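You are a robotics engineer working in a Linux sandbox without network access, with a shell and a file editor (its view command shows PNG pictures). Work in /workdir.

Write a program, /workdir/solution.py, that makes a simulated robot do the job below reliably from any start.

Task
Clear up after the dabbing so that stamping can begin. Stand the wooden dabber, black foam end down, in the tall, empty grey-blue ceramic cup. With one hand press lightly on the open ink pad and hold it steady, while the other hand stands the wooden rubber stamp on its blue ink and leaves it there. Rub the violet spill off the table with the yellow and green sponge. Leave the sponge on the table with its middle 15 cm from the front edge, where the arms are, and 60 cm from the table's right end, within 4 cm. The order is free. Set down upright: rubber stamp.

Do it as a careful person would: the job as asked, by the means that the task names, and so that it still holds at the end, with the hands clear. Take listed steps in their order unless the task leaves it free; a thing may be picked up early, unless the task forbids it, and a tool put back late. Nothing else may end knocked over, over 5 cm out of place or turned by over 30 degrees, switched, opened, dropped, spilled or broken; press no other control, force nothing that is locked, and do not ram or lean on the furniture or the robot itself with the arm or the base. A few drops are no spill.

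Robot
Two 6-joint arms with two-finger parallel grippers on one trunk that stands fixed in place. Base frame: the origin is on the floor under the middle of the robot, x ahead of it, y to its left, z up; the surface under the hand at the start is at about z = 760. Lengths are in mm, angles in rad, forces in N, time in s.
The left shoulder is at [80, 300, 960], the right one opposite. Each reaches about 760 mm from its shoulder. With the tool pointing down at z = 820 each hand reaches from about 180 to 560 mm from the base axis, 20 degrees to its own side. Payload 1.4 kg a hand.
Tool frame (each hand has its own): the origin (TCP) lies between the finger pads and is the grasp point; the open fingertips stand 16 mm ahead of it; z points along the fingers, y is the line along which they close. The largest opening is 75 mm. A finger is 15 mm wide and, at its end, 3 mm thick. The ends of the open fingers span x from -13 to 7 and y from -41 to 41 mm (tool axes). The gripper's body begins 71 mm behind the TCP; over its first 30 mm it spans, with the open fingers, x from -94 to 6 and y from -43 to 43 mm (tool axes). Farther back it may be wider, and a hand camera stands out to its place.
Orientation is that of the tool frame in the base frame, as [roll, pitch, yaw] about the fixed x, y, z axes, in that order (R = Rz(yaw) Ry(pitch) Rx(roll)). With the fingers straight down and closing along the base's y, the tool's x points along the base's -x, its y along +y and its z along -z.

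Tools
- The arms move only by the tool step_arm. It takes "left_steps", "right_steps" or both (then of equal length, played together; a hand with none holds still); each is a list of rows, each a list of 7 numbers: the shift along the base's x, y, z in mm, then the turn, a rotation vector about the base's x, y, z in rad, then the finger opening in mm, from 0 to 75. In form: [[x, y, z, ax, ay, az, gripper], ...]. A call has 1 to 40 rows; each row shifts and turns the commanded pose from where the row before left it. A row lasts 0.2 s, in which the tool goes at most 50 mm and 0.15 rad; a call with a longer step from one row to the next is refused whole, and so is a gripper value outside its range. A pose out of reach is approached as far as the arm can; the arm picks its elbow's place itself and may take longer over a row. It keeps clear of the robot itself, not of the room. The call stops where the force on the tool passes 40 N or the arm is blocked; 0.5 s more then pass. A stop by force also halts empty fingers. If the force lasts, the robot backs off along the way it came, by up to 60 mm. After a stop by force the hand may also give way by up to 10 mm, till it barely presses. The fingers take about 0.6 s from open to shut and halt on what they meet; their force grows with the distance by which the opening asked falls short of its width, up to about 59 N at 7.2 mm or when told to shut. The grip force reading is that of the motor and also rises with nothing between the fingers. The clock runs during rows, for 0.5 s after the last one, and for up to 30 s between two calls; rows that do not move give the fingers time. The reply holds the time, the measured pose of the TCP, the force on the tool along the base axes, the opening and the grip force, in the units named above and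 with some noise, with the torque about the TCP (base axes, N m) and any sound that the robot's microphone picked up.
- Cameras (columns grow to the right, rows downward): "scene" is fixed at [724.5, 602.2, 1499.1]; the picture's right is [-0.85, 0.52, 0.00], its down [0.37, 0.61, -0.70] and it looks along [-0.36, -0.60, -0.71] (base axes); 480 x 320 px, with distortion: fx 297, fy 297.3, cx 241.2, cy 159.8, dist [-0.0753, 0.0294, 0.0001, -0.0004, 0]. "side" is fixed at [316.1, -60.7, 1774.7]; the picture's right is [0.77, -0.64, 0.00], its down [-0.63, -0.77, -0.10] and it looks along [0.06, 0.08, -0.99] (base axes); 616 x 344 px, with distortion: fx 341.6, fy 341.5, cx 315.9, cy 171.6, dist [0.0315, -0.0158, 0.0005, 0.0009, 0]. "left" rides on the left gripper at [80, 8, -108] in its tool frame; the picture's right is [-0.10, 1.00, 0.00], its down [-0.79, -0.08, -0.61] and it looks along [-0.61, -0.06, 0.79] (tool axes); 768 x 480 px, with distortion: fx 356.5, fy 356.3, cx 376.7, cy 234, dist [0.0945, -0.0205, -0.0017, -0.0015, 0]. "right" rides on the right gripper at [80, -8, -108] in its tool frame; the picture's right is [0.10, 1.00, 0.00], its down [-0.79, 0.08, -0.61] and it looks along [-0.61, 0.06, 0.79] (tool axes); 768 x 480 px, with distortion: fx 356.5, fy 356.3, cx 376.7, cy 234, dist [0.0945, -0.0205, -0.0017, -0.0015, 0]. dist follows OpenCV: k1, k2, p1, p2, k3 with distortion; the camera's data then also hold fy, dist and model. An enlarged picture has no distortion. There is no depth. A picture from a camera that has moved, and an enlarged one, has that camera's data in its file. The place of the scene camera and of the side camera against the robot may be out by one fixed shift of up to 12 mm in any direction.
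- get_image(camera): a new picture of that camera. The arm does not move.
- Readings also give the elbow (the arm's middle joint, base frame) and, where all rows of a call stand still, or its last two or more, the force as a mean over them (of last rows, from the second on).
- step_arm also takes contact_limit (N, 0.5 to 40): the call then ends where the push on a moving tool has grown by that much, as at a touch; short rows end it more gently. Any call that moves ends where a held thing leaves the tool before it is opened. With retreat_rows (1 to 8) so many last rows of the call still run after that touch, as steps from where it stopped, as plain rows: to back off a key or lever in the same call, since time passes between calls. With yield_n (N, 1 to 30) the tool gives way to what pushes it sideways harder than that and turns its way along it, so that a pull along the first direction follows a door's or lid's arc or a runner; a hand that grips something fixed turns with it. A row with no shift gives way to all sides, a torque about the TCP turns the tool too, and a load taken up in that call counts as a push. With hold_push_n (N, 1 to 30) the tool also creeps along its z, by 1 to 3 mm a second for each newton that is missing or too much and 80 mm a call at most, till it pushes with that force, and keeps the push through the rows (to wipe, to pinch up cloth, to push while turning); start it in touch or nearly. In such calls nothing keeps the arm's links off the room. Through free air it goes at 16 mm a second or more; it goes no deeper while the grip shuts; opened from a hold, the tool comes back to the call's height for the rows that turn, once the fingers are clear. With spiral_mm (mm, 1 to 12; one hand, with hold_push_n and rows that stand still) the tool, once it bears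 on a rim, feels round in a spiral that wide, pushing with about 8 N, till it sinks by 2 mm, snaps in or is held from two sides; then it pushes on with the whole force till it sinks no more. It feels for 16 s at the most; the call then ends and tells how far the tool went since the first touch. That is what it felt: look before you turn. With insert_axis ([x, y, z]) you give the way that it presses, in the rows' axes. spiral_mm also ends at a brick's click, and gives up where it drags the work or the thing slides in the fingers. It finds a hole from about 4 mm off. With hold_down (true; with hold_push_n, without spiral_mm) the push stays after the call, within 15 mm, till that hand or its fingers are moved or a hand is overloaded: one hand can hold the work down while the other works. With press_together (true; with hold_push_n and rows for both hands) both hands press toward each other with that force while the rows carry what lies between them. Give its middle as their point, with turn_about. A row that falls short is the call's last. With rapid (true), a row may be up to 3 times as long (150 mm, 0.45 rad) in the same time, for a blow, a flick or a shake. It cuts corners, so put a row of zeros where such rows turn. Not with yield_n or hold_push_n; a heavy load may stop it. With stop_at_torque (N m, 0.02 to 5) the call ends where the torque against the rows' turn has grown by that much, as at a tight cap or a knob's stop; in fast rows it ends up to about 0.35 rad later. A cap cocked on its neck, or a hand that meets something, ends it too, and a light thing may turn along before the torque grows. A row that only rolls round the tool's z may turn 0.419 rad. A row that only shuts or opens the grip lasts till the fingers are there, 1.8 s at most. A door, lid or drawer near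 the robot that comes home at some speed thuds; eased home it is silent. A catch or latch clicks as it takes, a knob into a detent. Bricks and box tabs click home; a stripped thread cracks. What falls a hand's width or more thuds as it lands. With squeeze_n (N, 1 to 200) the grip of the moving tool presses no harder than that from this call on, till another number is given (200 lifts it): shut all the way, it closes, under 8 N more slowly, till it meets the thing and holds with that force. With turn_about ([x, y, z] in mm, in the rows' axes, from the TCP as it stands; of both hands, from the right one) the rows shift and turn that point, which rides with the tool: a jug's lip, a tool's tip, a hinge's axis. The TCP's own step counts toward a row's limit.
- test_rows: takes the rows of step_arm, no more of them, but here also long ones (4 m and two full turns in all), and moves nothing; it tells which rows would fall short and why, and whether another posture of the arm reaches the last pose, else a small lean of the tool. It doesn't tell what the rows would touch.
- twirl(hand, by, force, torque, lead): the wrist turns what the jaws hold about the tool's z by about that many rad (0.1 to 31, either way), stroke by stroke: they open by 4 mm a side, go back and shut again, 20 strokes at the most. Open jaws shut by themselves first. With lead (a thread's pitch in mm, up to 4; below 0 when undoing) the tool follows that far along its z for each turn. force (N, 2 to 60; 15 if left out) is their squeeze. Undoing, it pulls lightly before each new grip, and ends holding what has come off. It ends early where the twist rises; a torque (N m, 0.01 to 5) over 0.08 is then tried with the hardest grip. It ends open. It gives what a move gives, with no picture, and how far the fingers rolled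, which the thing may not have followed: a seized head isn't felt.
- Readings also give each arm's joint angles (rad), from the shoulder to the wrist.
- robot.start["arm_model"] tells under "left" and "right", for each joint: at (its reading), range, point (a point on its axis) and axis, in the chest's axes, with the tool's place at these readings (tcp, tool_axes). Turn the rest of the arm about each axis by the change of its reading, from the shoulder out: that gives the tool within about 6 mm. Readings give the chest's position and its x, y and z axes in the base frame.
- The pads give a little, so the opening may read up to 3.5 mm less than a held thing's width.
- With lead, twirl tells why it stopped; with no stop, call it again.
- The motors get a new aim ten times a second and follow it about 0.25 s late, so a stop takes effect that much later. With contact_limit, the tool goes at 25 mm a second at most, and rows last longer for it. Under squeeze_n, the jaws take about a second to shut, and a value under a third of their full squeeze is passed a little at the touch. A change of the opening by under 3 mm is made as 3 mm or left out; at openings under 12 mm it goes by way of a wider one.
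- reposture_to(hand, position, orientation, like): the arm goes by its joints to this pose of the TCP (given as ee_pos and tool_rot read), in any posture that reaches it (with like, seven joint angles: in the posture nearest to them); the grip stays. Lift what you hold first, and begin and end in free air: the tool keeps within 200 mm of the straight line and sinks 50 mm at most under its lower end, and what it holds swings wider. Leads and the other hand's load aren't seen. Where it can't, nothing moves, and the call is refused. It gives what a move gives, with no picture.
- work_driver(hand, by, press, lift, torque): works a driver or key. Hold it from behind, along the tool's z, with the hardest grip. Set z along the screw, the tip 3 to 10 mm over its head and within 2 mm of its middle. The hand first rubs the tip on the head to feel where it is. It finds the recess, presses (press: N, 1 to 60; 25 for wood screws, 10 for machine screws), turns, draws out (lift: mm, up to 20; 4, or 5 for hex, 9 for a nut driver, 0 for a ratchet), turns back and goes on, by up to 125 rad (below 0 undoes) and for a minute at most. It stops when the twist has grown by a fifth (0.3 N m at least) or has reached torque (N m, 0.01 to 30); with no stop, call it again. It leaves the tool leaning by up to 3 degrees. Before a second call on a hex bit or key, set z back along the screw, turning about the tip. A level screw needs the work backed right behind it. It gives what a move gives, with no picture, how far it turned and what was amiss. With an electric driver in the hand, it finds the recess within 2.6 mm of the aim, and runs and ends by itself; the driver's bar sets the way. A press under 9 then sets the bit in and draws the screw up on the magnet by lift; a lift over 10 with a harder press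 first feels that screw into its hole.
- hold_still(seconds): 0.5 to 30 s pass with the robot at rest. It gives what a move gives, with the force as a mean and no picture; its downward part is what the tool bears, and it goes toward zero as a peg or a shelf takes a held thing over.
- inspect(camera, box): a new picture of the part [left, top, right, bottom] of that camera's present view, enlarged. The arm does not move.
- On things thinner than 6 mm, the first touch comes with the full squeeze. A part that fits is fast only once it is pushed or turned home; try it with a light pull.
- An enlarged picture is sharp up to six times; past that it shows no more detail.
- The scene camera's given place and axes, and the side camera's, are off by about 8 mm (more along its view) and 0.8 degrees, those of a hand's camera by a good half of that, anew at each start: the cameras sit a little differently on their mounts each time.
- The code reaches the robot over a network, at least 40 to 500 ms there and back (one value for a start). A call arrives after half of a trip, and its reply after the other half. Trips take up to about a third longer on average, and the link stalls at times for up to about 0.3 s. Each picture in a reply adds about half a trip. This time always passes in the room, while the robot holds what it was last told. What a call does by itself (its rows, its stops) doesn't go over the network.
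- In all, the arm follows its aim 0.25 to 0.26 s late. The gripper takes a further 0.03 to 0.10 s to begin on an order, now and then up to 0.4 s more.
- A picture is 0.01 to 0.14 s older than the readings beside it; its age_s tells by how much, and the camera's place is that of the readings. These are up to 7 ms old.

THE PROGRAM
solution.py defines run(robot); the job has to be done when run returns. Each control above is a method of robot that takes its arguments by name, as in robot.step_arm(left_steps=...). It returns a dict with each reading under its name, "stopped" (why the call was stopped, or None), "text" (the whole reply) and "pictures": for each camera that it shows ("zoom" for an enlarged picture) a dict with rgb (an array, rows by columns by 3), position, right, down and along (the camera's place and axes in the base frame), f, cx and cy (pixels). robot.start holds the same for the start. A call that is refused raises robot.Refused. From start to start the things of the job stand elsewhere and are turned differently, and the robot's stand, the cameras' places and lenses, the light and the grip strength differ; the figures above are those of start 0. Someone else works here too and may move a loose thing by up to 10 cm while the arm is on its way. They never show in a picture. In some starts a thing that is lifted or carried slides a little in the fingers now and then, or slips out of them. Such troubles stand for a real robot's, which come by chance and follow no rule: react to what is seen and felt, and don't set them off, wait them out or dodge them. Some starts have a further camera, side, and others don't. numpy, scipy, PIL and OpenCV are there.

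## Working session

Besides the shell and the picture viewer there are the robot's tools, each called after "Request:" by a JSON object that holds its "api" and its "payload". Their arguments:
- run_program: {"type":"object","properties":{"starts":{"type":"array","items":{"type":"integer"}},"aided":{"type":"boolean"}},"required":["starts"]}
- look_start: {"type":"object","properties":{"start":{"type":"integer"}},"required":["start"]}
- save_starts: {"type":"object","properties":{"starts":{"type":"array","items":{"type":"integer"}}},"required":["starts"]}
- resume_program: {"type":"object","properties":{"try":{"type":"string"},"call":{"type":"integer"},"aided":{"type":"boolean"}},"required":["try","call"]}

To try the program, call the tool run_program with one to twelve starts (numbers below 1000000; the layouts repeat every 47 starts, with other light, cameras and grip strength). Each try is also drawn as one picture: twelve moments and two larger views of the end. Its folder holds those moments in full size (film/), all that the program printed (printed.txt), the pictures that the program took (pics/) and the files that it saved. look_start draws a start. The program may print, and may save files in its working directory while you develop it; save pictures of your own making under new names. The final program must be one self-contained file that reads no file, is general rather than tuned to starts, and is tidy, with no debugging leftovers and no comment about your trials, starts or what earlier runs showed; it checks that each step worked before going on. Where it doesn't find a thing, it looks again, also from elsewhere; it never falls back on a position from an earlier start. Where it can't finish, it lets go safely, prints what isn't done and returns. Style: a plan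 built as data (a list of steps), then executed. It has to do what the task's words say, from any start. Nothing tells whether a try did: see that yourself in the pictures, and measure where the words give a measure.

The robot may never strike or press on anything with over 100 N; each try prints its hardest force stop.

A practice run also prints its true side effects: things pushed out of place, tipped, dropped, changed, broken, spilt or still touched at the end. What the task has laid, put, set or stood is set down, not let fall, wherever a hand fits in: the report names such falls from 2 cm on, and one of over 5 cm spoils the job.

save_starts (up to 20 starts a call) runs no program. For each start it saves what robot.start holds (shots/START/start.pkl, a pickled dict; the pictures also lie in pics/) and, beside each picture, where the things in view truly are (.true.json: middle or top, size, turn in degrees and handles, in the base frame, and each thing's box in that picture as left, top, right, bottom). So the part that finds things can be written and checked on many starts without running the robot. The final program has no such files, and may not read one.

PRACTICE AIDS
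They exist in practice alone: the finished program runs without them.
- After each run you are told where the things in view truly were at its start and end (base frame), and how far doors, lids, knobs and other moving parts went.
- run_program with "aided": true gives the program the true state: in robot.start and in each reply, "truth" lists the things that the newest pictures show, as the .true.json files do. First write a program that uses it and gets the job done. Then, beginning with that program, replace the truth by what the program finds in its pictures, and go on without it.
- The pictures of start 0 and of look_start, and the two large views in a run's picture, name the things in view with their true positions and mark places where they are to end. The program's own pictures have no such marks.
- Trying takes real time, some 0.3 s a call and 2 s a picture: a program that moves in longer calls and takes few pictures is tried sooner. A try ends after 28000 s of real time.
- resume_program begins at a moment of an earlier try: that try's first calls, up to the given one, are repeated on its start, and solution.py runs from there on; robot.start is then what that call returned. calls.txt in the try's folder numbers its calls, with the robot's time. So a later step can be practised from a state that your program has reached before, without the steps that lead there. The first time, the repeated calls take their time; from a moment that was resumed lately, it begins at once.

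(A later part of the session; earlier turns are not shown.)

Request:
{"api": "run_program", "payload": {"starts": [468392,858260,520834,631257,921228,773204,459806,624614,844980,553318,922339,866904]}}

```text
start 468392: the program ran to its end; ended at 306 s after 193 calls; force stops 0; side effects: none; picture: runs/053_start468392/film.png
truly, at the start (base frame, mm): varnish dabber middle [353.0, 29.0, 810.0], turned -133.0 degrees; brush pot middle [651.0, -46.0, 807.0], turned -47.0 degrees; rubber stamp middle [613.0, 247.0, 799.0], turned 21.0 degrees; ink pad middle [483.0, 116.0, 768.0], turned -117.0 degrees; ink pad top [451.0, 133.0, 774.0], turned -117.0 degrees; sponge middle [422.0, -188.0, 776.0]; craft table top [738.0, -50.0, 760.0], turned -90.0 degrees; paint rag middle [687.0, -466.0, 761.0], its own corners [[606.0, -399.0, 761.0], [625.0, -546.0, 763.0], [767.0, -531.0, 767.0], [754.0, -386.0, 762.0]], 100% lying open; yellow wide brush middle [710.0, 409.0, 765.0], turned 3.0 degrees; turntable plate middle [750.0, 280.0, 801.0], turned to -0.0 degrees (shut 0.0, open 360.0); paint palette middle [744.0, -247.0, 765.0], turned -89.0 degrees; painting turntable middle [750.0, 280.0, 776.0], turned -90.0 degrees; old silver disc middle [690.0, 530.0, 761.0], turned -78.0 degrees; yellow wide brush bristles middle [803.0, 414.0, 766.0], turned to 0.3 degrees (shut 0.0, open 65.0); rinse jar middle [820.0, -415.0, 805.0], turned -90.0 degrees
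truly, at the end (base frame, mm): varnish dabber middle [667.0, -36.0, 816.0], turned -174.0 degrees; brush pot middle [653.0, -47.0, 807.0], turned -47.0 degrees; rubber stamp middle [454.0, 136.0, 813.0], turned -118.0 degrees; ink pad middle [484.0, 115.0, 768.0], turned -118.0 degrees; ink pad top [453.0, 132.0, 774.0], turned -118.0 degrees; sponge middle [494.0, -255.0, 776.0]; craft table top [738.0, -50.0, 760.0], turned -90.0 degrees
truly, parts that move: turntable plate turns from 0 (shut) to 360 (open) degrees: -0 at the start, -0 to -0 on the way, -0 at the end; yellow wide brush bristles turns from 0 (shut) to 65 (open) degrees: 0.3 at the start, 0.3 to 0.3 on the way, 0.3 at the end; brown flat brush bristles turns from 0 (shut) to 65 (open) degrees: 0.2 at the start, 0.2 to 0.2 on the way, 0.2 at the end; red liner brush bristles turns from 0 (shut) to 65 (open) degrees: 0.8 at the start, 0.8 to 0.8 on the way, 0.8 at the end; blue round brush bristles turns from 0 (shut) to 65 (open) degrees: 0.3 at the start, 0.3 to 0.3 on the way, 0.3 at the end

start 858260: the program ran to its end; ended at 370 s after 239 calls; force stops 0; side effects: none; picture: runs/053_start858260/film.png
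truly, at the start (base frame, mm): varnish dabber middle [463.0, 189.0, 810.0], turned -66.0 degrees; brush pot middle [591.0, -82.0, 807.0], turned -40.0 degrees; rubber stamp middle [490.0, 360.0, 799.0], turned 72.0 degrees; ink pad middle [629.0, 84.0, 768.0], turned 0.0 degrees; ink pad top [629.0, 48.0, 774.0], turned 0.0 degrees; sponge middle [390.0, -275.0, 776.0]; craft table top [688.0, -50.0, 760.0], turned -90.0 degrees; yellow wide brush middle [660.0, 409.0, 765.0], turned 3.0 degrees; paint rag middle [637.0, -466.0, 761.0], its own corners [[556.0, -399.0, 761.0], [575.0, -546.0, 763.0], [717.0, -531.0, 767.0], [704.0, -386.0, 762.0]], 100% lying open; turntable plate middle [700.0, 280.0, 801.0], turned to -0.0 degrees (shut 0.0, open 360.0); painting turntable middle [700.0, 280.0, 776.0], turned -90.0 degrees; paint palette middle [694.0, -247.0, 765.0], turned -89.0 degrees; old silver disc middle [640.0, 530.0, 761.0], turned -78.0 degrees; yellow wide brush bristles middle [753.0, 414.0, 766.0], turned to 0.3 degrees (shut 0.0, open 65.0); rinse jar middle [770.0, -415.0, 805.0], turned -90.0 degrees; half-painted disc middle [746.0, -69.0, 761.0], turned 12.0 degrees
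truly, at the end (base frame, mm): varnish dabber middle [596.0, -76.0, 816.0], turned -62.0 degrees; brush pot middle [590.0, -81.0, 807.0], turned -40.0 degrees; rubber stamp middle [628.0, 53.0, 813.0], turned 1.0 degrees; ink pad middle [629.0, 83.0, 768.0], turned 0.0 degrees; ink pad top [630.0, 47.0, 774.0], turned 0.0 degrees; sponge middle [438.0, -258.0, 776.0]; craft table top [688.0, -50.0, 760.0], turned -90.0 degrees; paint rag middle [637.0, -466.0, 761.0], its own corners [[556.0, -399.0, 761.0], [575.0, -546.0, 763.0], [717.0, -531.0, 767.0], [704.0, -386.0, 762.0]], 100% lying open
truly, parts that move: turntable plate turns from 0 (shut) to 360 (open) degrees: -0 at the start, -113 to 14.3 on the way, -88.3 at the end; yellow wide brush bristles turns from 0 (shut) to 65 (open) degrees: 0.3 at the start, 0.3 to 0.3 on the way, 0.3 at the end; brown flat brush bristles turns from 0 (shut) to 65 (open) degrees: 0.2 at the start, 0.2 to 0.2 on the way, 0.2 at the end; red liner brush bristles turns from 0 (shut) to 65 (open) degrees: 0.8 at the start, 0.8 to 0.8 on the way, 0.8 at the end; blue round brush bristles turns from 0 (shut) to 65 (open) degrees: 0.3 at the start, 0.3 to 0.3 on the way, 0.3 at the end
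stand the stamp on the held pad: the left hand does not get to its place

start 520834: the program ran to its end; ended at 274 s after 188 calls; force stops 0; side effects: none; picture: runs/053_start520834/film.png
truly, at the start (base frame, mm): varnish dabber middle [422.0, 251.0, 810.0], turned -128.0 degrees; brush pot middle [626.0, -92.0, 807.0], turned -6.0 degrees; rubber stamp middle [579.0, 226.0, 799.0], turned -101.0 degrees; ink pad middle [498.0, 101.0, 768.0], turned 72.0 degrees; ink pad top [533.0, 90.0, 774.0], turned 72.0 degrees; sponge middle [440.0, -193.0, 776.0]; craft table top [688.0, -50.0, 760.0], turned -90.0 degrees; yellow wide brush middle [660.0, 409.0, 765.0], turned 3.0 degrees; turntable plate middle [700.0, 280.0, 801.0], turned to -0.0 degrees (shut 0.0, open 360.0); paint rag middle [637.0, -466.0, 761.0], its own corners [[556.0, -399.0, 761.0], [575.0, -546.0, 763.0], [717.0, -531.0, 767.0], [704.0, -386.0, 762.0]], 100% lying open; paint palette middle [694.0, -247.0, 765.0], turned -89.0 degrees; painting turntable middle [700.0, 280.0, 776.0], turned -90.0 degrees; old silver disc middle [640.0, 530.0, 761.0], turned -78.0 degrees; yellow wide brush bristles middle [753.0, 414.0, 766.0], turned to 0.3 degrees (shut 0.0, open 65.0); rinse jar middle [770.0, -415.0, 805.0], turned -90.0 degrees; half-painted disc middle [746.0, -69.0, 761.0], turned 12.0 degrees
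truly, at the end (base frame, mm): varnish dabber middle [632.0, -94.0, 816.0], turned -161.0 degrees; brush pot middle [626.0, -92.0, 807.0], turned -6.0 degrees; rubber stamp middle [532.0, 92.0, 813.0], turned -107.0 degrees; ink pad middle [498.0, 102.0, 768.0], turned 73.0 degrees; ink pad top [532.0, 92.0, 774.0], turned 73.0 degrees; sponge middle [444.0, -253.0, 776.0]; craft table top [688.0, -50.0, 760.0], turned -90.0 degrees; paint rag middle [637.0, -466.0, 761.0], its own corners [[556.0, -399.0, 761.0], [575.0, -546.0, 763.0], [717.0, -531.0, 767.0], [704.0, -386.0, 762.0]], 100% lying open
truly, parts that move: turntable plate turns from 0 (shut) to 360 (open) degrees: -0 at the start, -0 to -0 on the way, -0 at the end; yellow wide brush bristles turns from 0 (shut) to 65 (open) degrees: 0.3 at the start, 0.3 to 0.3 on the way, 0.3 at the end; brown flat brush bristles turns from 0 (shut) to 65 (open) degrees: 0.2 at the start, 0.2 to 0.2 on the way, 0.2 at the end; red liner brush bristles turns from 0 (shut) to 65 (open) degrees: 0.8 at the start, 0.8 to 0.8 on the way, 0.8 at the end; blue round brush bristles turns from 0 (shut) to 65 (open) degrees: 0.3 at the start, 0.3 to 0.3 on the way, 0.3 at the end

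start 631257: the program ran to its end; ended at 332 s after 189 calls; force stops 0; side effects: none; picture: runs/053_start631257/film.png
truly, at the start (base frame, mm): varnish dabber middle [439.0, 257.0, 810.0], turned -12.0 degrees; brush pot middle [576.0, -99.0, 807.0], turned 2.0 degrees; rubber stamp middle [593.0, 351.0, 799.0], turned 142.0 degrees; ink pad middle [640.0, 63.0, 768.0], turned 167.0 degrees; ink pad top [648.0, 98.0, 774.0], turned 167.0 degrees; sponge middle [442.0, -217.0, 776.0]; craft table top [738.0, -50.0, 760.0], turned -90.0 degrees; paint rag middle [687.0, -466.0, 761.0], its own corners [[606.0, -399.0, 761.0], [625.0, -546.0, 763.0], [767.0, -531.0, 767.0], [754.0, -386.0, 762.0]], 100% lying open; yellow wide brush middle [710.0, 409.0, 765.0], turned 3.0 degrees; turntable plate middle [750.0, 280.0, 801.0], turned to -0.0 degrees (shut 0.0, open 360.0); paint palette middle [744.0, -247.0, 765.0], turned -89.0 degrees; painting turntable middle [750.0, 280.0, 776.0], turned -90.0 degrees; old silver disc middle [690.0, 530.0, 761.0], turned -78.0 degrees; yellow wide brush bristles middle [803.0, 414.0, 766.0], turned to 0.3 degrees (shut 0.0, open 65.0); rinse jar middle [820.0, -415.0, 805.0], turned -90.0 degrees
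truly, at the end (base frame, mm): varnish dabber middle [580.0, -109.0, 816.0], turned 2.0 degrees; brush pot middle [574.0, -99.0, 807.0], turned 0.0 degrees; rubber stamp middle [651.0, 97.0, 813.0], turned 170.0 degrees; ink pad middle [642.0, 64.0, 768.0], turned 167.0 degrees; ink pad top [650.0, 99.0, 774.0], turned 167.0 degrees; sponge middle [489.0, -270.0, 776.0]; craft table top [738.0, -50.0, 760.0], turned -90.0 degrees
truly, parts that move: turntable plate turns from 0 (shut) to 360 (open) degrees: -0 at the start, -0 to -0 on the way, -0 at the end; yellow wide brush bristles turns from 0 (shut) to 65 (open) degrees: 0.3 at the start, 0.3 to 0.3 on the way, 0.3 at the end; brown flat brush bristles turns from 0 (shut) to 65 (open) degrees: 0.2 at the start, 0.2 to 0.2 on the way, 0.2 at the end; red liner brush bristles turns from 0 (shut) to 65 (open) degrees: 0.8 at the start, 0.8 to 0.8 on the way, 0.8 at the end

start 921228: the program ran to its end; ended at 284 s after 184 calls; force stops 0; side effects: none; picture: runs/053_start921228/film.png
truly, at the start (base frame, mm): varnish dabber middle [469.0, 172.0, 810.0], turned -59.0 degrees; brush pot middle [669.0, 63.0, 807.0], turned -93.0 degrees; rubber stamp middle [407.0, 318.0, 799.0], turned 120.0 degrees; ink pad middle [642.0, 187.0, 768.0], turned 80.0 degrees; ink pad top [678.0, 181.0, 774.0], turned 80.0 degrees; sponge middle [519.0, -115.0, 776.0]; craft table top [738.0, 0.0, 760.0], turned -90.0 degrees; paint rag middle [687.0, -416.0, 761.0], its own corners [[606.0, -349.0, 761.0], [625.0, -496.0, 763.0], [767.0, -481.0, 767.0], [754.0, -336.0, 762.0]], 100% lying open; turntable plate middle [750.0, 330.0, 801.0], turned to -0.0 degrees (shut 0.0, open 360.0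); yellow wide brush middle [710.0, 459.0, 765.0], turned 3.0 degrees; painting turntable middle [750.0, 330.0, 776.0], turned -90.0 degrees; paint palette middle [744.0, -197.0, 765.0], turned -89.0 degrees; old silver disc middle [690.0, 580.0, 761.0], turned -78.0 degrees; rinse jar middle [820.0, -365.0, 805.0], turned -90.0 degrees
truly, at the end (base frame, mm): varnish dabber middle [683.0, 60.0, 816.0], turned -60.0 degrees; brush pot middle [672.0, 63.0, 807.0], turned -91.0 degrees; rubber stamp middle [677.0, 183.0, 813.0], turned 79.0 degrees; ink pad middle [642.0, 187.0, 768.0], turned 80.0 degrees; ink pad top [678.0, 181.0, 774.0], turned 80.0 degrees; sponge middle [491.0, -205.0, 776.0]; craft table top [738.0, 0.0, 760.0], turned -90.0 degrees
truly, parts that move: turntable plate turns from 0 (shut) to 360 (open) degrees: -0 at the start, -0 to -0 on the way, -0 at the end; brown flat brush bristles turns from 0 (shut) to 65 (open) degrees: 0.2 at the start, 0.2 to 0.2 on the way, 0.2 at the end; yellow wide brush bristles turns from 0 (shut) to 65 (open) degrees: 0.3 at the start, 0.3 to 0.3 on the way, 0.3 at the end; red liner brush bristles turns from 0 (shut) to 65 (open) degrees: 0.8 at the start, 0.8 to 0.8 on the way, 0.8 at the end

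start 773204: the program ran to its end; ended at 277 s after 190 calls; force stops 0; side effects: none; picture: runs/053_start773204/film.png
truly, at the start (base frame, mm): varnish dabber middle [431.0, 207.0, 810.0], turned 42.0 degrees; brush pot middle [606.0, -90.0, 807.0], turned -69.0 degrees; rubber stamp middle [695.0, 203.0, 799.0], turned -121.0 degrees; ink pad middle [652.0, 41.0, 768.0], turned 87.0 degrees; ink pad top [688.0, 39.0, 774.0], turned 87.0 degrees; sponge middle [502.0, -310.0, 776.0]; craft table top [788.0, -50.0, 760.0], turned -90.0 degrees; paint rag middle [737.0, -466.0, 761.0], its own corners [[656.0, -399.0, 761.0], [675.0, -546.0, 763.0], [817.0, -531.0, 767.0], [804.0, -386.0, 762.0]], 100% lying open; yellow wide brush middle [760.0, 409.0, 765.0], turned 3.0 degrees; turntable plate middle [800.0, 280.0, 801.0], turned to -0.0 degrees (shut 0.0, open 360.0); paint palette middle [794.0, -247.0, 765.0], turned -89.0 degrees; painting turntable middle [800.0, 280.0, 776.0], turned -90.0 degrees; old silver disc middle [740.0, 530.0, 761.0], turned -78.0 degrees
truly, at the end (base frame, mm): varnish dabber middle [616.0, -81.0, 816.0], turned 24.0 degrees; brush pot middle [613.0, -84.0, 807.0], turned -79.0 degrees; rubber stamp middle [693.0, 40.0, 813.0], turned -98.0 degrees; ink pad middle [656.0, 45.0, 768.0], turned 84.0 degrees; ink pad top [692.0, 42.0, 774.0], turned 84.0 degrees; sponge middle [547.0, -261.0, 776.0]; craft table top [788.0, -50.0, 760.0], turned -90.0 degrees
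truly, parts that move: turntable plate turns from 0 (shut) to 360 (open) degrees: -0 at the start, -0 to -0 on the way, -0 at the end; brown flat brush bristles turns from 0 (shut) to 65 (open) degrees: 0.2 at the start, 0.2 to 0.2 on the way, 0.2 at the end; yellow wide brush bristles turns from 0 (shut) to 65 (open) degrees: 0.3 at the start, 0.3 to 0.3 on the way, 0.3 at the end; red liner brush bristles turns from 0 (shut) to 65 (open) degrees: 0.8 at the start, 0.8 to 0.8 on the way, 0.8 at the end

start 459806: the program ran to its end; ended at 365 s after 230 calls; force stops 0; side effects: none; picture: runs/053_start459806/film.png
truly, at the start (base frame, mm): varnish dabber middle [429.0, 142.0, 810.0], turned 17.0 degrees; brush pot middle [566.0, -17.0, 807.0], turned -171.0 degrees; rubber stamp middle [545.0, 365.0, 799.0], turned -37.0 degrees; ink pad middle [630.0, 130.0, 768.0], turned -31.0 degrees; ink pad top [611.0, 99.0, 774.0], turned -31.0 degrees; sponge middle [513.0, -170.0, 776.0]; craft table top [738.0, 0.0, 760.0], turned -90.0 degrees; paint rag middle [687.0, -416.0, 761.0], its own corners [[606.0, -349.0, 761.0], [625.0, -496.0, 763.0], [767.0, -481.0, 767.0], [754.0, -336.0, 762.0]], 100% lying open; turntable plate middle [750.0, 330.0, 801.0], turned to -0.0 degrees (shut 0.0, open 360.0); painting turntable middle [750.0, 330.0, 776.0], turned -90.0 degrees; yellow wide brush middle [710.0, 459.0, 765.0], turned 3.0 degrees; paint palette middle [744.0, -197.0, 765.0], turned -89.0 degrees; old silver disc middle [690.0, 580.0, 761.0], turned -78.0 degrees; rinse jar middle [820.0, -365.0, 805.0], turned -90.0 degrees
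truly, at the end (base frame, mm): varnish dabber middle [576.0, -12.0, 816.0], turned -18.0 degrees; brush pot middle [571.0, -12.0, 807.0], turned -178.0 degrees; rubber stamp middle [668.0, 106.0, 813.0], turned -30.0 degrees; ink pad middle [684.0, 136.0, 768.0], turned -30.0 degrees; ink pad top [666.0, 105.0, 774.0], turned -30.0 degrees; sponge middle [503.0, -198.0, 776.0]; craft table top [738.0, 0.0, 760.0], turned -90.0 degrees
truly, parts that move: turntable plate turns from 0 (shut) to 360 (open) degrees: -0 at the start, -0 to -0 on the way, -0 at the end; brown flat brush bristles turns from 0 (shut) to 65 (open) degrees: 0.2 at the start, 0.2 to 0.2 on the way, 0.2 at the end; blue round brush bristles turns from 0 (shut) to 65 (open) degrees: 0.3 at the start, 0.3 to 0.3 on the way, 0.3 at the end; yellow wide brush bristles turns from 0 (shut) to 65 (open) degrees: 0.3 at the start, 0.3 to 0.3 on the way, 0.3 at the end
stand the stamp on the held pad: the pad cannot be held while the stamp is stood on it

start 624614: the program ran to its end; ended at 366 s after 220 calls; force stops 0; side effects: none; picture: runs/053_start624614/film.png
truly, at the start (base frame, mm): varnish dabber middle [405.0, 234.0, 810.0], turned -151.0 degrees; brush pot middle [596.0, -70.0, 807.0], turned -104.0 degrees; rubber stamp middle [490.0, 294.0, 799.0], turned -127.0 degrees; ink pad middle [509.0, 104.0, 768.0], turned 119.0 degrees; ink pad top [541.0, 122.0, 774.0], turned 119.0 degrees; sponge middle [486.0, -176.0, 776.0]; craft table top [738.0, -50.0, 760.0], turned -90.0 degrees; yellow wide brush middle [710.0, 409.0, 765.0], turned 3.0 degrees; paint rag middle [687.0, -466.0, 761.0], its own corners [[606.0, -399.0, 761.0], [625.0, -546.0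, 763.0], [767.0, -531.0, 767.0], [754.0, -386.0, 762.0]], 100% lying open; turntable plate middle [750.0, 280.0, 801.0], turned to -0.0 degrees (shut 0.0, open 360.0); paint palette middle [744.0, -247.0, 765.0], turned -89.0 degrees; painting turntable middle [750.0, 280.0, 776.0], turned -90.0 degrees; old silver disc middle [690.0, 530.0, 761.0], turned -78.0 degrees; yellow wide brush bristles middle [803.0, 414.0, 766.0], turned to 0.3 degrees (shut 0.0, open 65.0); rinse jar middle [820.0, -415.0, 805.0], turned -90.0 degrees
truly, at the end (base frame, mm): varnish dabber middle [601.0, -78.0, 816.0], turned 170.0 degrees; brush pot middle [597.0, -72.0, 807.0], turned -105.0 degrees; rubber stamp middle [544.0, 123.0, 813.0], turned 118.0 degrees; ink pad middle [510.0, 105.0, 768.0], turned 118.0 degrees; ink pad top [542.0, 122.0, 774.0], turned 118.0 degrees; sponge middle [491.0, -261.0, 776.0]; craft table top [738.0, -50.0, 760.0], turned -90.0 degrees
truly, parts that move: turntable plate turns from 0 (shut) to 360 (open) degrees: -0 at the start, -0 to -0 on the way, -0 at the end; yellow wide brush bristles turns from 0 (shut) to 65 (open) degrees: 0.3 at the start, 0.3 to 0.3 on the way, 0.3 at the end; brown flat brush bristles turns from 0 (shut) to 65 (open) degrees: 0.2 at the start, 0.2 to 0.2 on the way, 0.2 at the end; blue round brush bristles turns from 0 (shut) to 65 (open) degrees: 0.3 at the start, 0.3 to 0.3 on the way, 0.3 at the end
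stand the stamp on the held pad: the stamp cannot be brought to its place as it is held

start 844980: the program ran to its end; ended at 276 s after 191 calls; force stops 0; side effects: none; picture: runs/053_start844980/film.png
truly, at the start (base frame, mm): varnish dabber middle [332.0, 147.0, 810.0], turned -88.0 degrees; brush pot middle [512.0, 25.0, 807.0], turned -44.0 degrees; rubber stamp middle [535.0, 397.0, 799.0], turned 112.0 degrees; ink pad middle [541.0, 222.0, 768.0], turned 98.0 degrees; ink pad top [577.0, 227.0, 774.0], turned 98.0 degrees; sponge middle [351.0, -249.0, 776.0]; craft table top [688.0, 0.0, 760.0], turned -90.0 degrees; paint rag middle [637.0, -416.0, 761.0], its own corners [[556.0, -349.0, 761.0], [575.0, -496.0, 763.0], [717.0, -481.0, 767.0], [704.0, -336.0, 762.0]], 100% lying open; turntable plate middle [700.0, 330.0, 801.0], turned to -0.0 degrees (shut 0.0, open 360.0); painting turntable middle [700.0, 330.0, 776.0], turned -90.0 degrees; yellow wide brush middle [660.0, 459.0, 765.0], turned 3.0 degrees; paint palette middle [694.0, -197.0, 765.0], turned -89.0 degrees; old silver disc middle [640.0, 580.0, 761.0], turned -78.0 degrees; rinse jar middle [770.0, -365.0, 805.0], turned -90.0 degrees; yellow wide brush bristles middle [753.0, 464.0, 766.0], turned to 0.3 degrees (shut 0.0, open 65.0); bouquet disc middle [790.0, 135.0, 761.0], turned -90.0 degrees
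truly, at the end (base frame, mm): varnish dabber middle [514.0, 24.0, 816.0], turned -118.0 degrees; brush pot middle [512.0, 25.0, 807.0], turned -44.0 degrees; rubber stamp middle [613.0, 158.0, 813.0], turned 98.0 degrees; ink pad middle [579.0, 148.0, 768.0], turned 97.0 degrees; ink pad top [614.0, 152.0, 774.0], turned 97.0 degrees; sponge middle [445.0, -201.0, 776.0]; craft table top [688.0, 0.0, 760.0], turned -90.0 degrees; paint rag middle [637.0, -416.0, 761.0], its own corners [[556.0, -349.0, 761.0], [575.0, -496.0, 763.0], [717.0, -481.0, 767.0], [704.0, -336.0, 762.0]], 100% lying open
truly, parts that move: turntable plate turns from 0 (shut) to 360 (open) degrees: -0 at the start, -0 to -0 on the way, -0 at the end; yellow wide brush bristles turns from 0 (shut) to 65 (open) degrees: 0.3 at the start, 0.3 to 0.3 on the way, 0.3 at the end; brown flat brush bristles turns from 0 (shut) to 65 (open) degrees: 0.2 at the start, 0.2 to 0.2 on the way, 0.2 at the end; red liner brush bristles turns from 0 (shut) to 65 (open) degrees: 0.8 at the start, 0.8 to 0.8 on the way, 0.8 at the end

start 553318: the program ran to its end; ended at 297 s after 189 calls; force stops 0; side effects: none; picture: runs/053_start553318/film.png
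truly, at the start (base frame, mm): varnish dabber middle [388.0, 228.0, 810.0], turned -78.0 degrees; brush pot middle [666.0, -57.0, 807.0], turned -34.0 degrees; rubber stamp middle [561.0, 270.0, 799.0], turned -161.0 degrees; ink pad middle [585.0, 98.0, 768.0], turned 13.0 degrees; ink pad top [593.0, 63.0, 774.0], turned 13.0 degrees; sponge middle [382.0, -232.0, 776.0]; craft table top [738.0, -50.0, 760.0], turned -90.0 degrees; paint rag middle [687.0, -466.0, 761.0], its own corners [[606.0, -399.0, 761.0], [625.0, -546.0, 763.0], [767.0, -531.0, 767.0], [754.0, -386.0, 762.0]], 100% lying open; yellow wide brush middle [710.0, 409.0, 765.0], turned 3.0 degrees; turntable plate middle [750.0, 280.0, 801.0], turned to -0.0 degrees (shut 0.0, open 360.0); paint palette middle [744.0, -247.0, 765.0], turned -89.0 degrees; painting turntable middle [750.0, 280.0, 776.0], turned -90.0 degrees; old silver disc middle [690.0, 530.0, 761.0], turned -78.0 degrees; yellow wide brush bristles middle [803.0, 414.0, 766.0], turned to 0.3 degrees (shut 0.0, open 65.0); rinse jar middle [820.0, -415.0, 805.0], turned -90.0 degrees
truly, at the end (base frame, mm): varnish dabber middle [677.0, -49.0, 816.0], turned -127.0 degrees; brush pot middle [665.0, -56.0, 807.0], turned -32.0 degrees; rubber stamp middle [593.0, 65.0, 813.0], turned -167.0 degrees; ink pad middle [585.0, 98.0, 768.0], turned 13.0 degrees; ink pad top [593.0, 63.0, 774.0], turned 13.0 degrees; sponge middle [492.0, -257.0, 776.0]; craft table top [738.0, -50.0, 760.0], turned -90.0 degrees
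truly, parts that move: turntable plate turns from 0 (shut) to 360 (open) degrees: -0 at the start, -0 to -0 on the way, -0 at the end; yellow wide brush bristles turns from 0 (shut) to 65 (open) degrees: 0.3 at the start, 0.3 to 0.3 on the way, 0.3 at the end; brown flat brush bristles turns from 0 (shut) to 65 (open) degrees: 0.2 at the start, 0.2 to 0.2 on the way, 0.2 at the end

start 922339: the program ran to its end; ended at 273 s after 188 calls; force stops 0; side effects: none; picture: runs/053_start922339/film.png
truly, at the start (base frame, mm): varnish dabber middle [531.0, 101.0, 810.0], turned 97.0 degrees; brush pot middle [667.0, -32.0, 807.0], turned 178.0 degrees; rubber stamp middle [547.0, 350.0, 799.0], turned -39.0 degrees; ink pad middle [649.0, 104.0, 768.0], turned 1.0 degrees; ink pad top [650.0, 68.0, 774.0], turned 1.0 degrees; sponge middle [468.0, -266.0, 776.0]; craft table top [788.0, -50.0, 760.0], turned -90.0 degrees; paint rag middle [737.0, -466.0, 761.0], its own corners [[656.0, -399.0, 761.0], [675.0, -546.0, 763.0], [817.0, -531.0, 767.0], [804.0, -386.0, 762.0]], 100% lying open; yellow wide brush middle [760.0, 409.0, 765.0], turned 3.0 degrees; turntable plate middle [800.0, 280.0, 801.0], turned to -0.0 degrees (shut 0.0, open 360.0); paint palette middle [794.0, -247.0, 765.0], turned -89.0 degrees; painting turntable middle [800.0, 280.0, 776.0], turned -90.0 degrees; old silver disc middle [740.0, 530.0, 761.0], turned -78.0 degrees
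truly, at the end (base frame, mm): varnish dabber middle [675.0, -27.0, 816.0], turned 117.0 degrees; brush pot middle [667.0, -32.0, 807.0], turned 178.0 degrees; rubber stamp middle [655.0, 67.0, 813.0], turned 0.0 degrees; ink pad middle [650.0, 105.0, 768.0], turned 2.0 degrees; ink pad top [651.0, 69.0, 774.0], turned 2.0 degrees; sponge middle [545.0, -251.0, 776.0]; craft table top [788.0, -50.0, 760.0], turned -90.0 degrees
truly, parts that move: turntable plate turns from 0 (shut) to 360 (open) degrees: -0 at the start, -0 to -0 on the way, -0 at the end; brown flat brush bristles turns from 0 (shut) to 65 (open) degrees: 0.2 at the start, 0.2 to 0.2 on the way, 0.2 at the end; red liner brush bristles turns from 0 (shut) to 65 (open) degrees: 0.8 at the start, 0.8 to 0.8 on the way, 0.8 at the end

start 866904: the program ran to its end; ended at 273 s after 188 calls; force stops 0; side effects: none; picture: runs/053_start866904/film.png
truly, at the start (base frame, mm): varnish dabber middle [451.0, 69.0, 810.0], turned -158.0 degrees; brush pot middle [649.0, -87.0, 807.0], turned -164.0 degrees; rubber stamp middle [399.0, 241.0, 799.0], turned 56.0 degrees; ink pad middle [586.0, 197.0, 768.0], turned -176.0 degrees; ink pad top [583.0, 233.0, 774.0], turned -176.0 degrees; sponge middle [413.0, -229.0, 776.0]; craft table top [738.0, -50.0, 760.0], turned -90.0 degrees; yellow wide brush middle [710.0, 409.0, 765.0], turned 3.0 degrees; paint rag middle [687.0, -466.0, 761.0], its own corners [[606.0, -399.0, 761.0], [625.0, -546.0, 763.0], [767.0, -531.0, 767.0], [754.0, -386.0, 762.0]], 100% lying open; turntable plate middle [750.0, 280.0, 801.0], turned to -0.0 degrees (shut 0.0, open 360.0); painting turntable middle [750.0, 280.0, 776.0],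 turned -90.0 degrees; paint palette middle [744.0, -247.0, 765.0], turned -89.0 degrees; old silver disc middle [690.0, 530.0, 761.0], turned -78.0 degrees; yellow wide brush bristles middle [803.0, 414.0, 766.0], turned to 0.3 degrees (shut 0.0, open 65.0); rinse jar middle [820.0, -415.0, 805.0], turned -90.0 degrees
truly, at the end (base frame, mm): varnish dabber middle [652.0, -83.0, 816.0], turned 120.0 degrees; brush pot middle [647.0, -87.0, 807.0], turned -163.0 degrees; rubber stamp middle [593.0, 232.0, 813.0], turned 6.0 degrees; ink pad middle [589.0, 200.0, 768.0], turned -175.0 degrees; ink pad top [586.0, 236.0, 774.0], turned -175.0 degrees; sponge middle [490.0, -257.0, 776.0]; craft table top [738.0, -50.0, 760.0], turned -90.0 degrees
truly, parts that move: turntable plate turns from 0 (shut) to 360 (open) degrees: -0 at the start, -0 to -0 on the way, -0 at the end; yellow wide brush bristles turns from 0 (shut) to 65 (open) degrees: 0.3 at the start, 0.3 to 0.3 on the way, 0.3 at the end; brown flat brush bristles turns from 0 (shut) to 65 (open) degrees: 0.2 at the start, 0.2 to 0.2 on the way, 0.2 at the end; blue round brush bristles turns from 0 (shut) to 65 (open) degrees: 0.3 at the start, 0.3 to 0.3 on the way, 0.3 at the end
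```

```bash
cd /workdir; cp solution.py dev/bak/sol_053_noside.py; cp dev/bak/sol_052.py solution.py; cat runs/053_start858260/calls.txt | sed -n 150,245p | cut -c1-220; ls runs/053_start858260/pics | grep png | tail -40 | tr '\n' ' '; wc -l dev/p*.py; grep -n -i "turntable" solution.py
```

```text
150 209.8 s step_arm
151 212.5 s step_arm
152 214.2 s step_arm
153 215.4 s step_arm
154 215.5 s get_image
155 220.8 s step_arm
156 220.9 s get_image
157 222.7 s step_arm
158 222.9 s get_image
159 224.1 s step_arm
160 230.7 s step_arm
161 235.4 s step_arm
162 235.6 s get_image
163 238.3 s step_arm
164 239.4 s step_arm
165 240.4 s step_arm
166 241.5 s step_arm
167 242.5 s step_arm
168 243.6 s step_arm
169 245.2 s step_arm
170 247.0 s step_arm
171 248.4 s step_arm
172 250.2 s step_arm
173 252.1 s step_arm
174 253.9 s step_arm
175 255.4 s step_arm
176 260.9 s step_arm
177 261.1 s get_image
178 261.4 s get_image
179 263.7 s step_arm
180 264.6 s step_arm
181 264.7 s get_image
182 265.8 s step_arm
183 266.7 s step_arm
184 267.9 s step_arm
185 269.0 s step_arm
186 272.2 s step_arm
187 274.1 s step_arm
188 275.7 s step_arm
189 276.8 s step_arm
190 280.1 s step_arm
191 285.7 s step_arm
192 285.8 s get_image
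193 288.3 s step_arm
194 288.4 s get_image
195 289.6 s step_arm
196 290.5 s step_arm
197 290.6 s get_image
198 291.7 s step_arm
199 292.5 s step_arm
200 294.2 s step_arm
201 296.9 s step_arm
202 298.6 s step_arm
203 299.8 s step_arm
204 299.9 s get_image
205 306.8 s step_arm
206 307.9 s step_arm
207 311.1 s step_arm
208 311.3 s get_image
209 312.7 s step_arm
210 313.5 s step_arm
211 313.7 s get_image
212 314.9 s step_arm
213 321.5 s step_arm
214 327.7 s step_arm
215 327.8 s get_image
216 332.1 s step_arm
217 333.0 s step_arm
218 333.1 s get_image
219 333.5 s get_image
220 334.4 s step_arm
221 335.3 s step_arm
222 336.5 s step_arm
223 337.4 s step_arm
224 338.4 s step_arm
225 341.7 s step_arm
226 343.5 s step_arm
227 345.2 s step_arm
228 346.4 s step_arm
229 350.9 s step_arm
230 352.8 s step_arm
231 354.8 s step_arm
232 356.1 s step_arm
233 359.8 s step_arm
234 363.3 s step_arm
235 363.4 s get_image
236 363.7 s get_image
237 366.8 s step_arm
238 366.9 s get_image
239 370.2 s step_arm
049_right.png 051_scene.png 053_right.png 056_right.png 058_scene.png 059_zoom.png 061_right.png 065_right.png 068_right.png 070_right.png 077_right.png 138_right.png 141_right.png 149_right.png 151_scene.png 152_zoom.png 154_left.png 158_right.png 161_left.png 163_left.png 169_left.png 179_left.png 181_right.png 183_right.png 188_left.png 205_scene.png 206_left.png 209_left.png 221_right.png 223_right.png 227_right.png 234_right.png 239_left.png 242_left.png 247_right.png 250_right.png 251_scene.png 268_right.png 269_right.png 271_right.png    391 dev/p1_vision.py
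   173 dev/p2_arm.py
   163 dev/p3_find.py
    58 dev/p3b_table.py
   296 dev/p4_rig.py
   245 dev/p5_eyes.py
   308 dev/p6_handle.py
   486 dev/p7_job.py
  2120 total
```

View /workdir/runs/053_start858260/film.png

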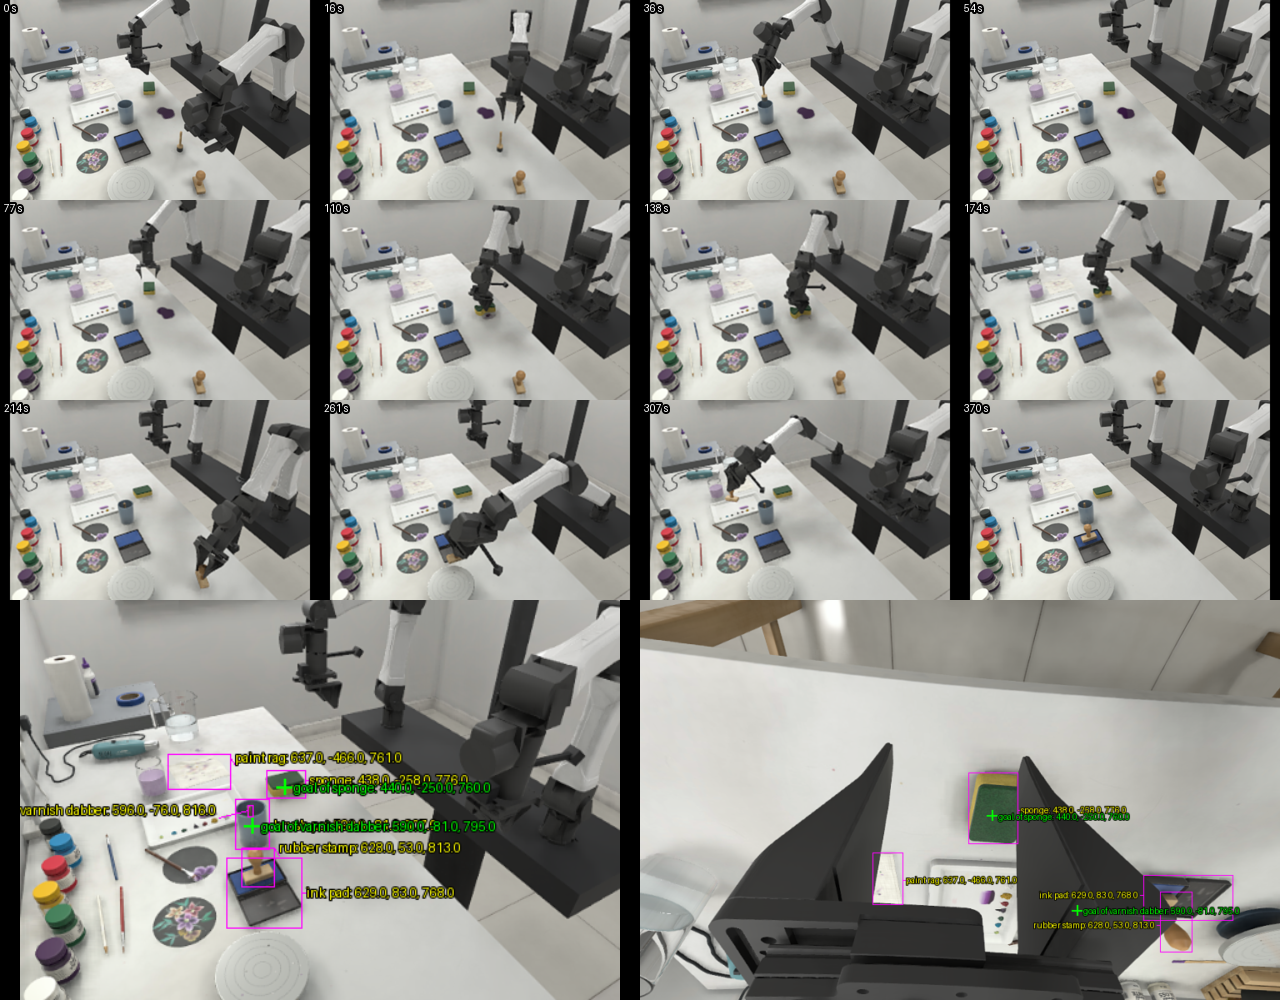

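```bash
cd /workdir; sed -n 805,1090p solution.py
```

```text
        self.robot, self.start = robot, robot.start

    def __getattr__(self, name):
        def call(**arguments):
            try:
                return getattr(self.robot, name)(**arguments)
            except self.robot.Refused as refusal:
                raise Setback(f"{name} was refused: {refusal}") from refusal
        return call


class Arms:
    """The two arms: where they truly are, what they can reach without touching anything, and their moves."""

    def __init__(self, robot, belief):
        self.robot, self.belief, self.readings = robot, belief, robot.start
        self.opening = dict.fromkeys(SIDE, 75.0)
        self.held, self.dropped, self.pressing = {}, set(), set()
        self.front, self.blocked = None, {hand: [] for hand in SIDE}
        self.chance = np.random.default_rng(0)

    def width(self, hand):
        return float(self.readings[hand + "_grip_width"])

    def reading(self, hand):
        return Pose(self.readings[hand + "_ee_pos"],
                    Rotation.from_euler("xyz", self.readings[hand + "_tool_rot"]).as_matrix())

    def tool(self, hand):
        return self.belief.as_true(hand, self.reading(hand))

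    def joints(self, hand, tools):
        return joints_for(hand, tools) - self.belief.error[hand][6:]

    def balls(self, hand, tools=None, opening=None):
        """Balls that fill an arm as it stands, or in all of some poses."""
        tools = Pose.row([self.tool(hand)]) if tools is None else tools
        middles, radii = arm_balls(hand, self.joints(hand, tools), tools,
                                   self.width(hand) if opening is None else opening)
        return middles.reshape(-1, 3), np.tile(radii, len(tools))

    def load(self, hand, tools):
        """Points on the thing that a hand holds."""
        name, grip = self.held[hand]
        return tools(grip(shape_points(name)))

    def bulk(self, hand):
        """Balls that fill an arm and its load as they stand."""
        middles, radii = self.balls(hand)
        load = self.load(hand, self.tool(hand)) if hand in self.held else np.zeros((0, 3))
        return np.vstack([middles, load]), np.append(radii, np.zeros(len(load)))

    def standing(self, but=()):
        carried = [name for name, _ in self.held.values()]
        return {name: pose for name, pose in self.belief.things.items() if name not in (*but, *carried)}

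    def clearance(self, hand, joints, tools, opening, touching=(), other=None, gone=()):
        """How near an arm and its load come to anything but the things that fingers and load are to touch.

        To plan ahead, give the balls of the other arm and the things that will be gone by then.
        """
        middles, radii = arm_balls(hand, joints, tools, opening)
        other = other or self.bulk(OTHER[hand])
        gaps = [(middles[:, TIP_BALLS:, 2] - radii[TIP_BALLS:]).min(1) - TABLE_Z + 12,
                ball_gap(middles, radii, other) - 10]
        fixtures = [("stand", Pose(np.zeros(3)))] + [("clutter", self.front)] * (self.front is not None)
        gaps += [(distance_to(name, pose, middles[:, :-5]) - radii[:-5]).min(1) for name, pose in fixtures]
        body = slice(FINGER_BALLS, len(radii))
        if hand in self.held:
            load = self.load(hand, tools)
            gaps.append(0.5 * self.front.inverse()(load.mean(1))[:, 0])
            gaps.append(ball_gap(load, np.zeros(load.shape[1]), other) + (5 if touching else -10))
            middles, radii = np.concatenate([middles, load], 1), np.append(radii, np.zeros(load.shape[1]))
        for name, pose in self.standing(gone).items():
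            part = body if name in touching else slice(None)
            gap = (distance_to(name, pose, middles[:, part]) - radii[part]).min(1) + 8 * (name in touching)
            gaps.append(gap * 30 / (30 + max(self.belief.doubt(name) - 5, 0)))
        return np.min(gaps, 0)

    def ease(self, hand, tools, opening, touching=(), other=None, gone=()):
        """For each tool pose: 1 if it is well in reach and clear of everything, down to 0 if it won't do."""
        joints = self.joints(hand, tools)
        ease = ramp(joint_slack(joints), 0.0, 0.3)
        for known in self.blocked[hand]:
            ease *= ramp(norm(joints - known, axis=1), 0.15, 0.6)
        for part in np.array_split(np.flatnonzero(ease), 1 + np.count_nonzero(ease) // 400):
            if len(part):
                gap = self.clearance(hand, joints[part], tools[part], opening, touching, other, gone)
                ease[part] = np.minimum(ease[part], ramp(gap, 3, 35))
        return ease

    def holds(self, hand):
        return self.width(hand) > 2.5 and self.readings[hand + "_grip_force"] > 2.0

    def send(self, hand, rows, **options):
        """Plays rows of shifts and turns; tells whether they ran through."""
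        rows = [[*map(float, row), float(self.opening[hand])] for row in rows]
        for first in range(0, len(rows), 40):
            self.readings = self.robot.step_arm(**{hand + "_steps": rows[first:first + 40]}, **options)
            stopped = self.readings["stopped"]
            if stopped and self.held:
                self.readings = self.robot.hold_still(seconds=0.8)
            self.check_grips()
            if stopped and "held thing left" not in stopped:
                raise Setback(f"the {hand} arm was stopped: {stopped}")
            if stopped:
                return False
        return True

    def check_grips(self):
        """Objects if a load is gone; a grip that has gone slack gets a moment to take hold again."""
        for hand in list(self.held):
            for _ in range(3):
                if not self.holds(hand):
                    self.readings = self.robot.hold_still(seconds=0.8)
            if not self.holds(hand):
                name, grip = self.held.pop(hand)
                self.dropped.add(name)
                self.belief.lose(name, self.tool(hand) * grip)
                raise Setback(f"the {name} slipped out of the fingers")

    def rows(self, hand, path, pace):
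        """Rows that follow a row of poses at so many millimetres each."""
        path = self.belief.as_read(hand, path)
        effort = np.maximum(norm(np.diff(path.at, axis=0), axis=1),
                            300 * norm(spin_between(path.turn[:-1], path.turn[1:]), axis=1))
        marks = np.append(0, np.cumsum(effort / pace + 1e-6))
        times = np.linspace(0, marks[-1], int(np.ceil(marks[-1])) + 1)
        places = np.column_stack([np.interp(times, marks, axis) for axis in path.at.T])
        turns = Slerp(marks, Rotation.from_matrix(path.turn))(times).as_matrix()
        return np.hstack([np.diff(places, axis=0), spin_between(turns[:-1], turns[1:])])

    def follow(self, hand, path, pace, **options):
        """Goes along a row of poses, and takes it up again after a false alarm of a lost load."""
        for _ in range(6):
            tool = self.tool(hand)
            if self.send(hand, self.rows(hand, Pose.row([tool, path]), pace), **options):
                return
            path = path[min(np.argmin(norm(path.at - self.tool(hand).at, axis=1)) + 1, len(path) - 1):]

    def arrive(self, hand, goal, within=2.0, pace=15):
        """Goes straight to a pose, and makes up for what the soft joints leave undone."""
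        for _ in range(5):
            tool = self.tool(hand)
            if norm(goal.at - tool.at) < within and norm(spin_between(tool.turn, goal.turn)) < 0.015 * within:
                return
            self.follow(hand, Pose.row([goal]), pace)
        if norm(goal.at - self.tool(hand).at) > within + 8:
            self.blocked[hand].append(self.joints(hand, Pose.row([goal]))[0])
            raise Setback(f"the {hand} hand does not get to its place")

    def line_up(self, hand, goal):
        """Centres the fingers on a pose, along the line on which they close."""
        for _ in range(6):
            tool = self.tool(hand)
            off = goal.inverse()(tool.at)[1]
            if abs(off) < 1.2:
                return
            self.follow(hand, Pose.row([tool.shifted(-off * goal.turn[:, 1])]), 10)

    def touch_down(self, hand, force, rows, way=-UP, **options):
        """Lets the tool sink till it bears on something."""
        self.send(hand, np.zeros((rows, 6)), hold_push_n=force, insert_axis=(way / norm(way)).tolist(), **options)

    def bear_on(self, hand, tool, force, rows, **options):
        """Lands the tool at a pose, and presses straight down there; the joints' play is taken up on the way."""
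        way = sinking(hand, tool)
        self.arrive(hand, tool.shifted(24 * UP - 12 * way * FLAT), 2.5, 8)
        self.pressing.add(hand)
        self.touch_down(hand, force, rows, way, **options)

    def lift_off(self, hand):
        """Takes the push back the way it was made, and lifts the tool."""
        self.pressing.discard(hand)
        tool = self.tool(hand)
        self.arrive(hand, tool.shifted(-30 * sinking(hand, tool)), 25, 6)
        self.arrive(hand, tool.shifted(40 * UP), 14, 10)

    def drag(self, hand, places, force):
        """Drags the tool, pressed down, from place to place; in the end takes the strain off the soft joints.

        A drag away from the arm would make the tool dig in, so it is eased up while it is strained that way.
        """
        soft = give(hand, self.tool(hand))
        digging = np.append(np.linalg.solve(soft[:2, :2], soft[2, :2]), 0)
        strain = np.zeros(3)

        def push(shift):
            path = np.linspace(strain, strain + shift, int(norm(shift) / 9) + 2)
            lift = (path @ digging * 20 / np.maximum(norm(path * FLAT, axis=1), 20)).clip(0)
            path[1:, 2] = lift[1:]
            before = self.reading(hand).at
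            through = self.send(hand, np.pad(np.diff(path, axis=0), ((0, 0), (0, 3))))
            return through, (path[-1] - (self.reading(hand).at - before) * FLAT) * through

        for place in places:
            for share in (1.0, 0.85, 0.85):
                shift = share * (place - self.tool(hand).at) * FLAT
                if norm(shift) < 9 or norm(strain + shift * 0.2) > 70:
                    break
                through, strain = push(shift)
                if not through or self.tool(hand).at[2] > place[2] + 9 + strain[2]:
                    self.touch_down(hand, force, 5, sinking(hand, self.tool(hand)))
        push(-strain)

    def rise(self, hand, by):
        self.arrive(hand, self.tool(hand).shifted(by * UP), 0.35 * by, by / 4)

    def detours(self, hand, ends):
        """Pairs of joint angles to pass near either end of a way: the arm raised or drawn back, then random ones."""
        raises = np.array([[0, -up - back, 1.3 * back, up - 0.3 * back, 0, 0]
                           for up, back in [(0, 0), (0.1, 0), (0.22, 0), (0.4, 0), (0.15, 0.4), (0.4, 0.5)]])
        vias = []
        for end in ends:
            drawn = Pose.row([end.shifted(0.4 * far * UP - far * end.turn[:, 2]) for far in (60, 140)])
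            vias.append(np.vstack([self.joints(hand, Pose.row([end])) + raises, self.joints(hand, drawn)]))
        plain = np.array([(first, last) for first in vias[0] for last in vias[1]])
        yield plain
        for _ in range(3):
            yield plain + self.chance.normal([0, -0.2, 0, 0, 0, 0], [0.25, 0.2, 0.35, 0.35, 0.25, 0.2], plain.shape)

    def route(self, hand, goal):
        """A way through the air that keeps high and clear of everything."""
        ends = Pose.row([self.tool(hand), goal])
        start, end = self.joints(hand, ends)
        blend = np.column_stack([np.interp(np.linspace(0, 1, 37), [0, 0.2, 0.8, 1], unit) for unit in np.eye(4)])
        best = (np.inf, None, -np.inf)
        for pairs in self.detours(hand, ends):
            for vias in pairs.clip(JOINT_LOW, JOINT_HIGH):
                joints = blend @ [start, *vias, end]
                tools = links_for(hand, joints + self.belief.error[hand][6:])[0]
                steps = np.diff(tools.at, axis=0, prepend=tools.at[:1])
                run, flat = np.cumsum(norm(steps, axis=1)), np.cumsum(norm(steps * FLAT, axis=1))
                high = tools(gripper_balls(0)[:, :3])[..., 2].min(1) - TABLE_Z
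                want_high = np.minimum(high[0] + 0.8 * flat, high[-1] + 0.8 * (flat[-1] - flat)).clip(None, 125)
                cost = run[-1] + 8 * (want_high - high).max()
                if cost < best[0]:
                    gap = self.clearance(hand, joints, tools, max(self.width(hand), self.opening[hand]))
                    want_gap = np.minimum(gap[0] + 0.3 * run, gap[-1] + 0.3 * (run[-1] - run)).clip(None, 40)
                    cost += 40 * (want_gap - gap).max()
                    if cost < best[0]:
                        best = (cost, tools, gap.min() - min(gap[0], gap[-1], 15))
            if best[2] > -2:
                break
        if best[2] < -9:
            raise Setback(f"no clear way for the {hand} arm")
        return best[1][1:]

    def travel(self, hand, goal, within=12.0):
        self.follow(hand, self.route(hand, goal), 24 if hand in self.held else 34)
        self.arrive(hand, goal, within)

    @staticmethod
    def rest(hand):
        return Pose([260, 330 * SIDE[hand], 970], aimed(0, 0))

    def park(self, hand):
        if norm(self.tool(hand).at - self.rest(hand).at) > 30:
            self.travel(hand, self.rest(hand), 25)

    def give_way(self, hand, other):
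        """Swings a hand to its own side till it is well clear of where the other arm will be."""
        swung = nudged(hand, self.tool(hand), np.outer(rad(np.arange(0, 61, 6)) * SIDE[hand], np.eye(6)[0]))
        tools = Pose.row([swung, swung.shifted(70 * UP)])
        ease = np.mean([self.ease(hand, tools, self.width(hand), other=(other[0], other[1] + more))
                        for more in (-60, 10, 50)], 0)
        best = np.argmax(ease - norm(tools.at - tools.at[0], axis=1) / 1500)
        if best:
            self.travel(hand, tools[best])

    def grip(self, hand, opening, rows=3, **options):
        """Moves the fingers evenly to an opening, and goes on after a false alarm of a lost load."""
        for _ in range(3):
            widths = np.linspace(self.width(hand), opening, rows + 1)[1:].clip(0, 75)
            steps = [[0.0] * 6 + [float(width)] for width in widths]
            self.readings = self.robot.step_arm(**{hand + "_steps": steps}, **options)
            if not self.readings["stopped"] or abs(self.width(hand) - opening) < 4:
                break
        self.opening[hand] = opening


# ---------------------------------------------------------------- looking

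WORK_AREA = np.array([500.0, 0.0, TABLE_Z])
# Where the left hand goes to look over the table, the right one opposite: x, y, heading and tilt.
SCAN = [(300, 100, -40, 0), (450, 80, -20, 15), (450, 330, 0, 15), (280, 400, 30, 0)]
```

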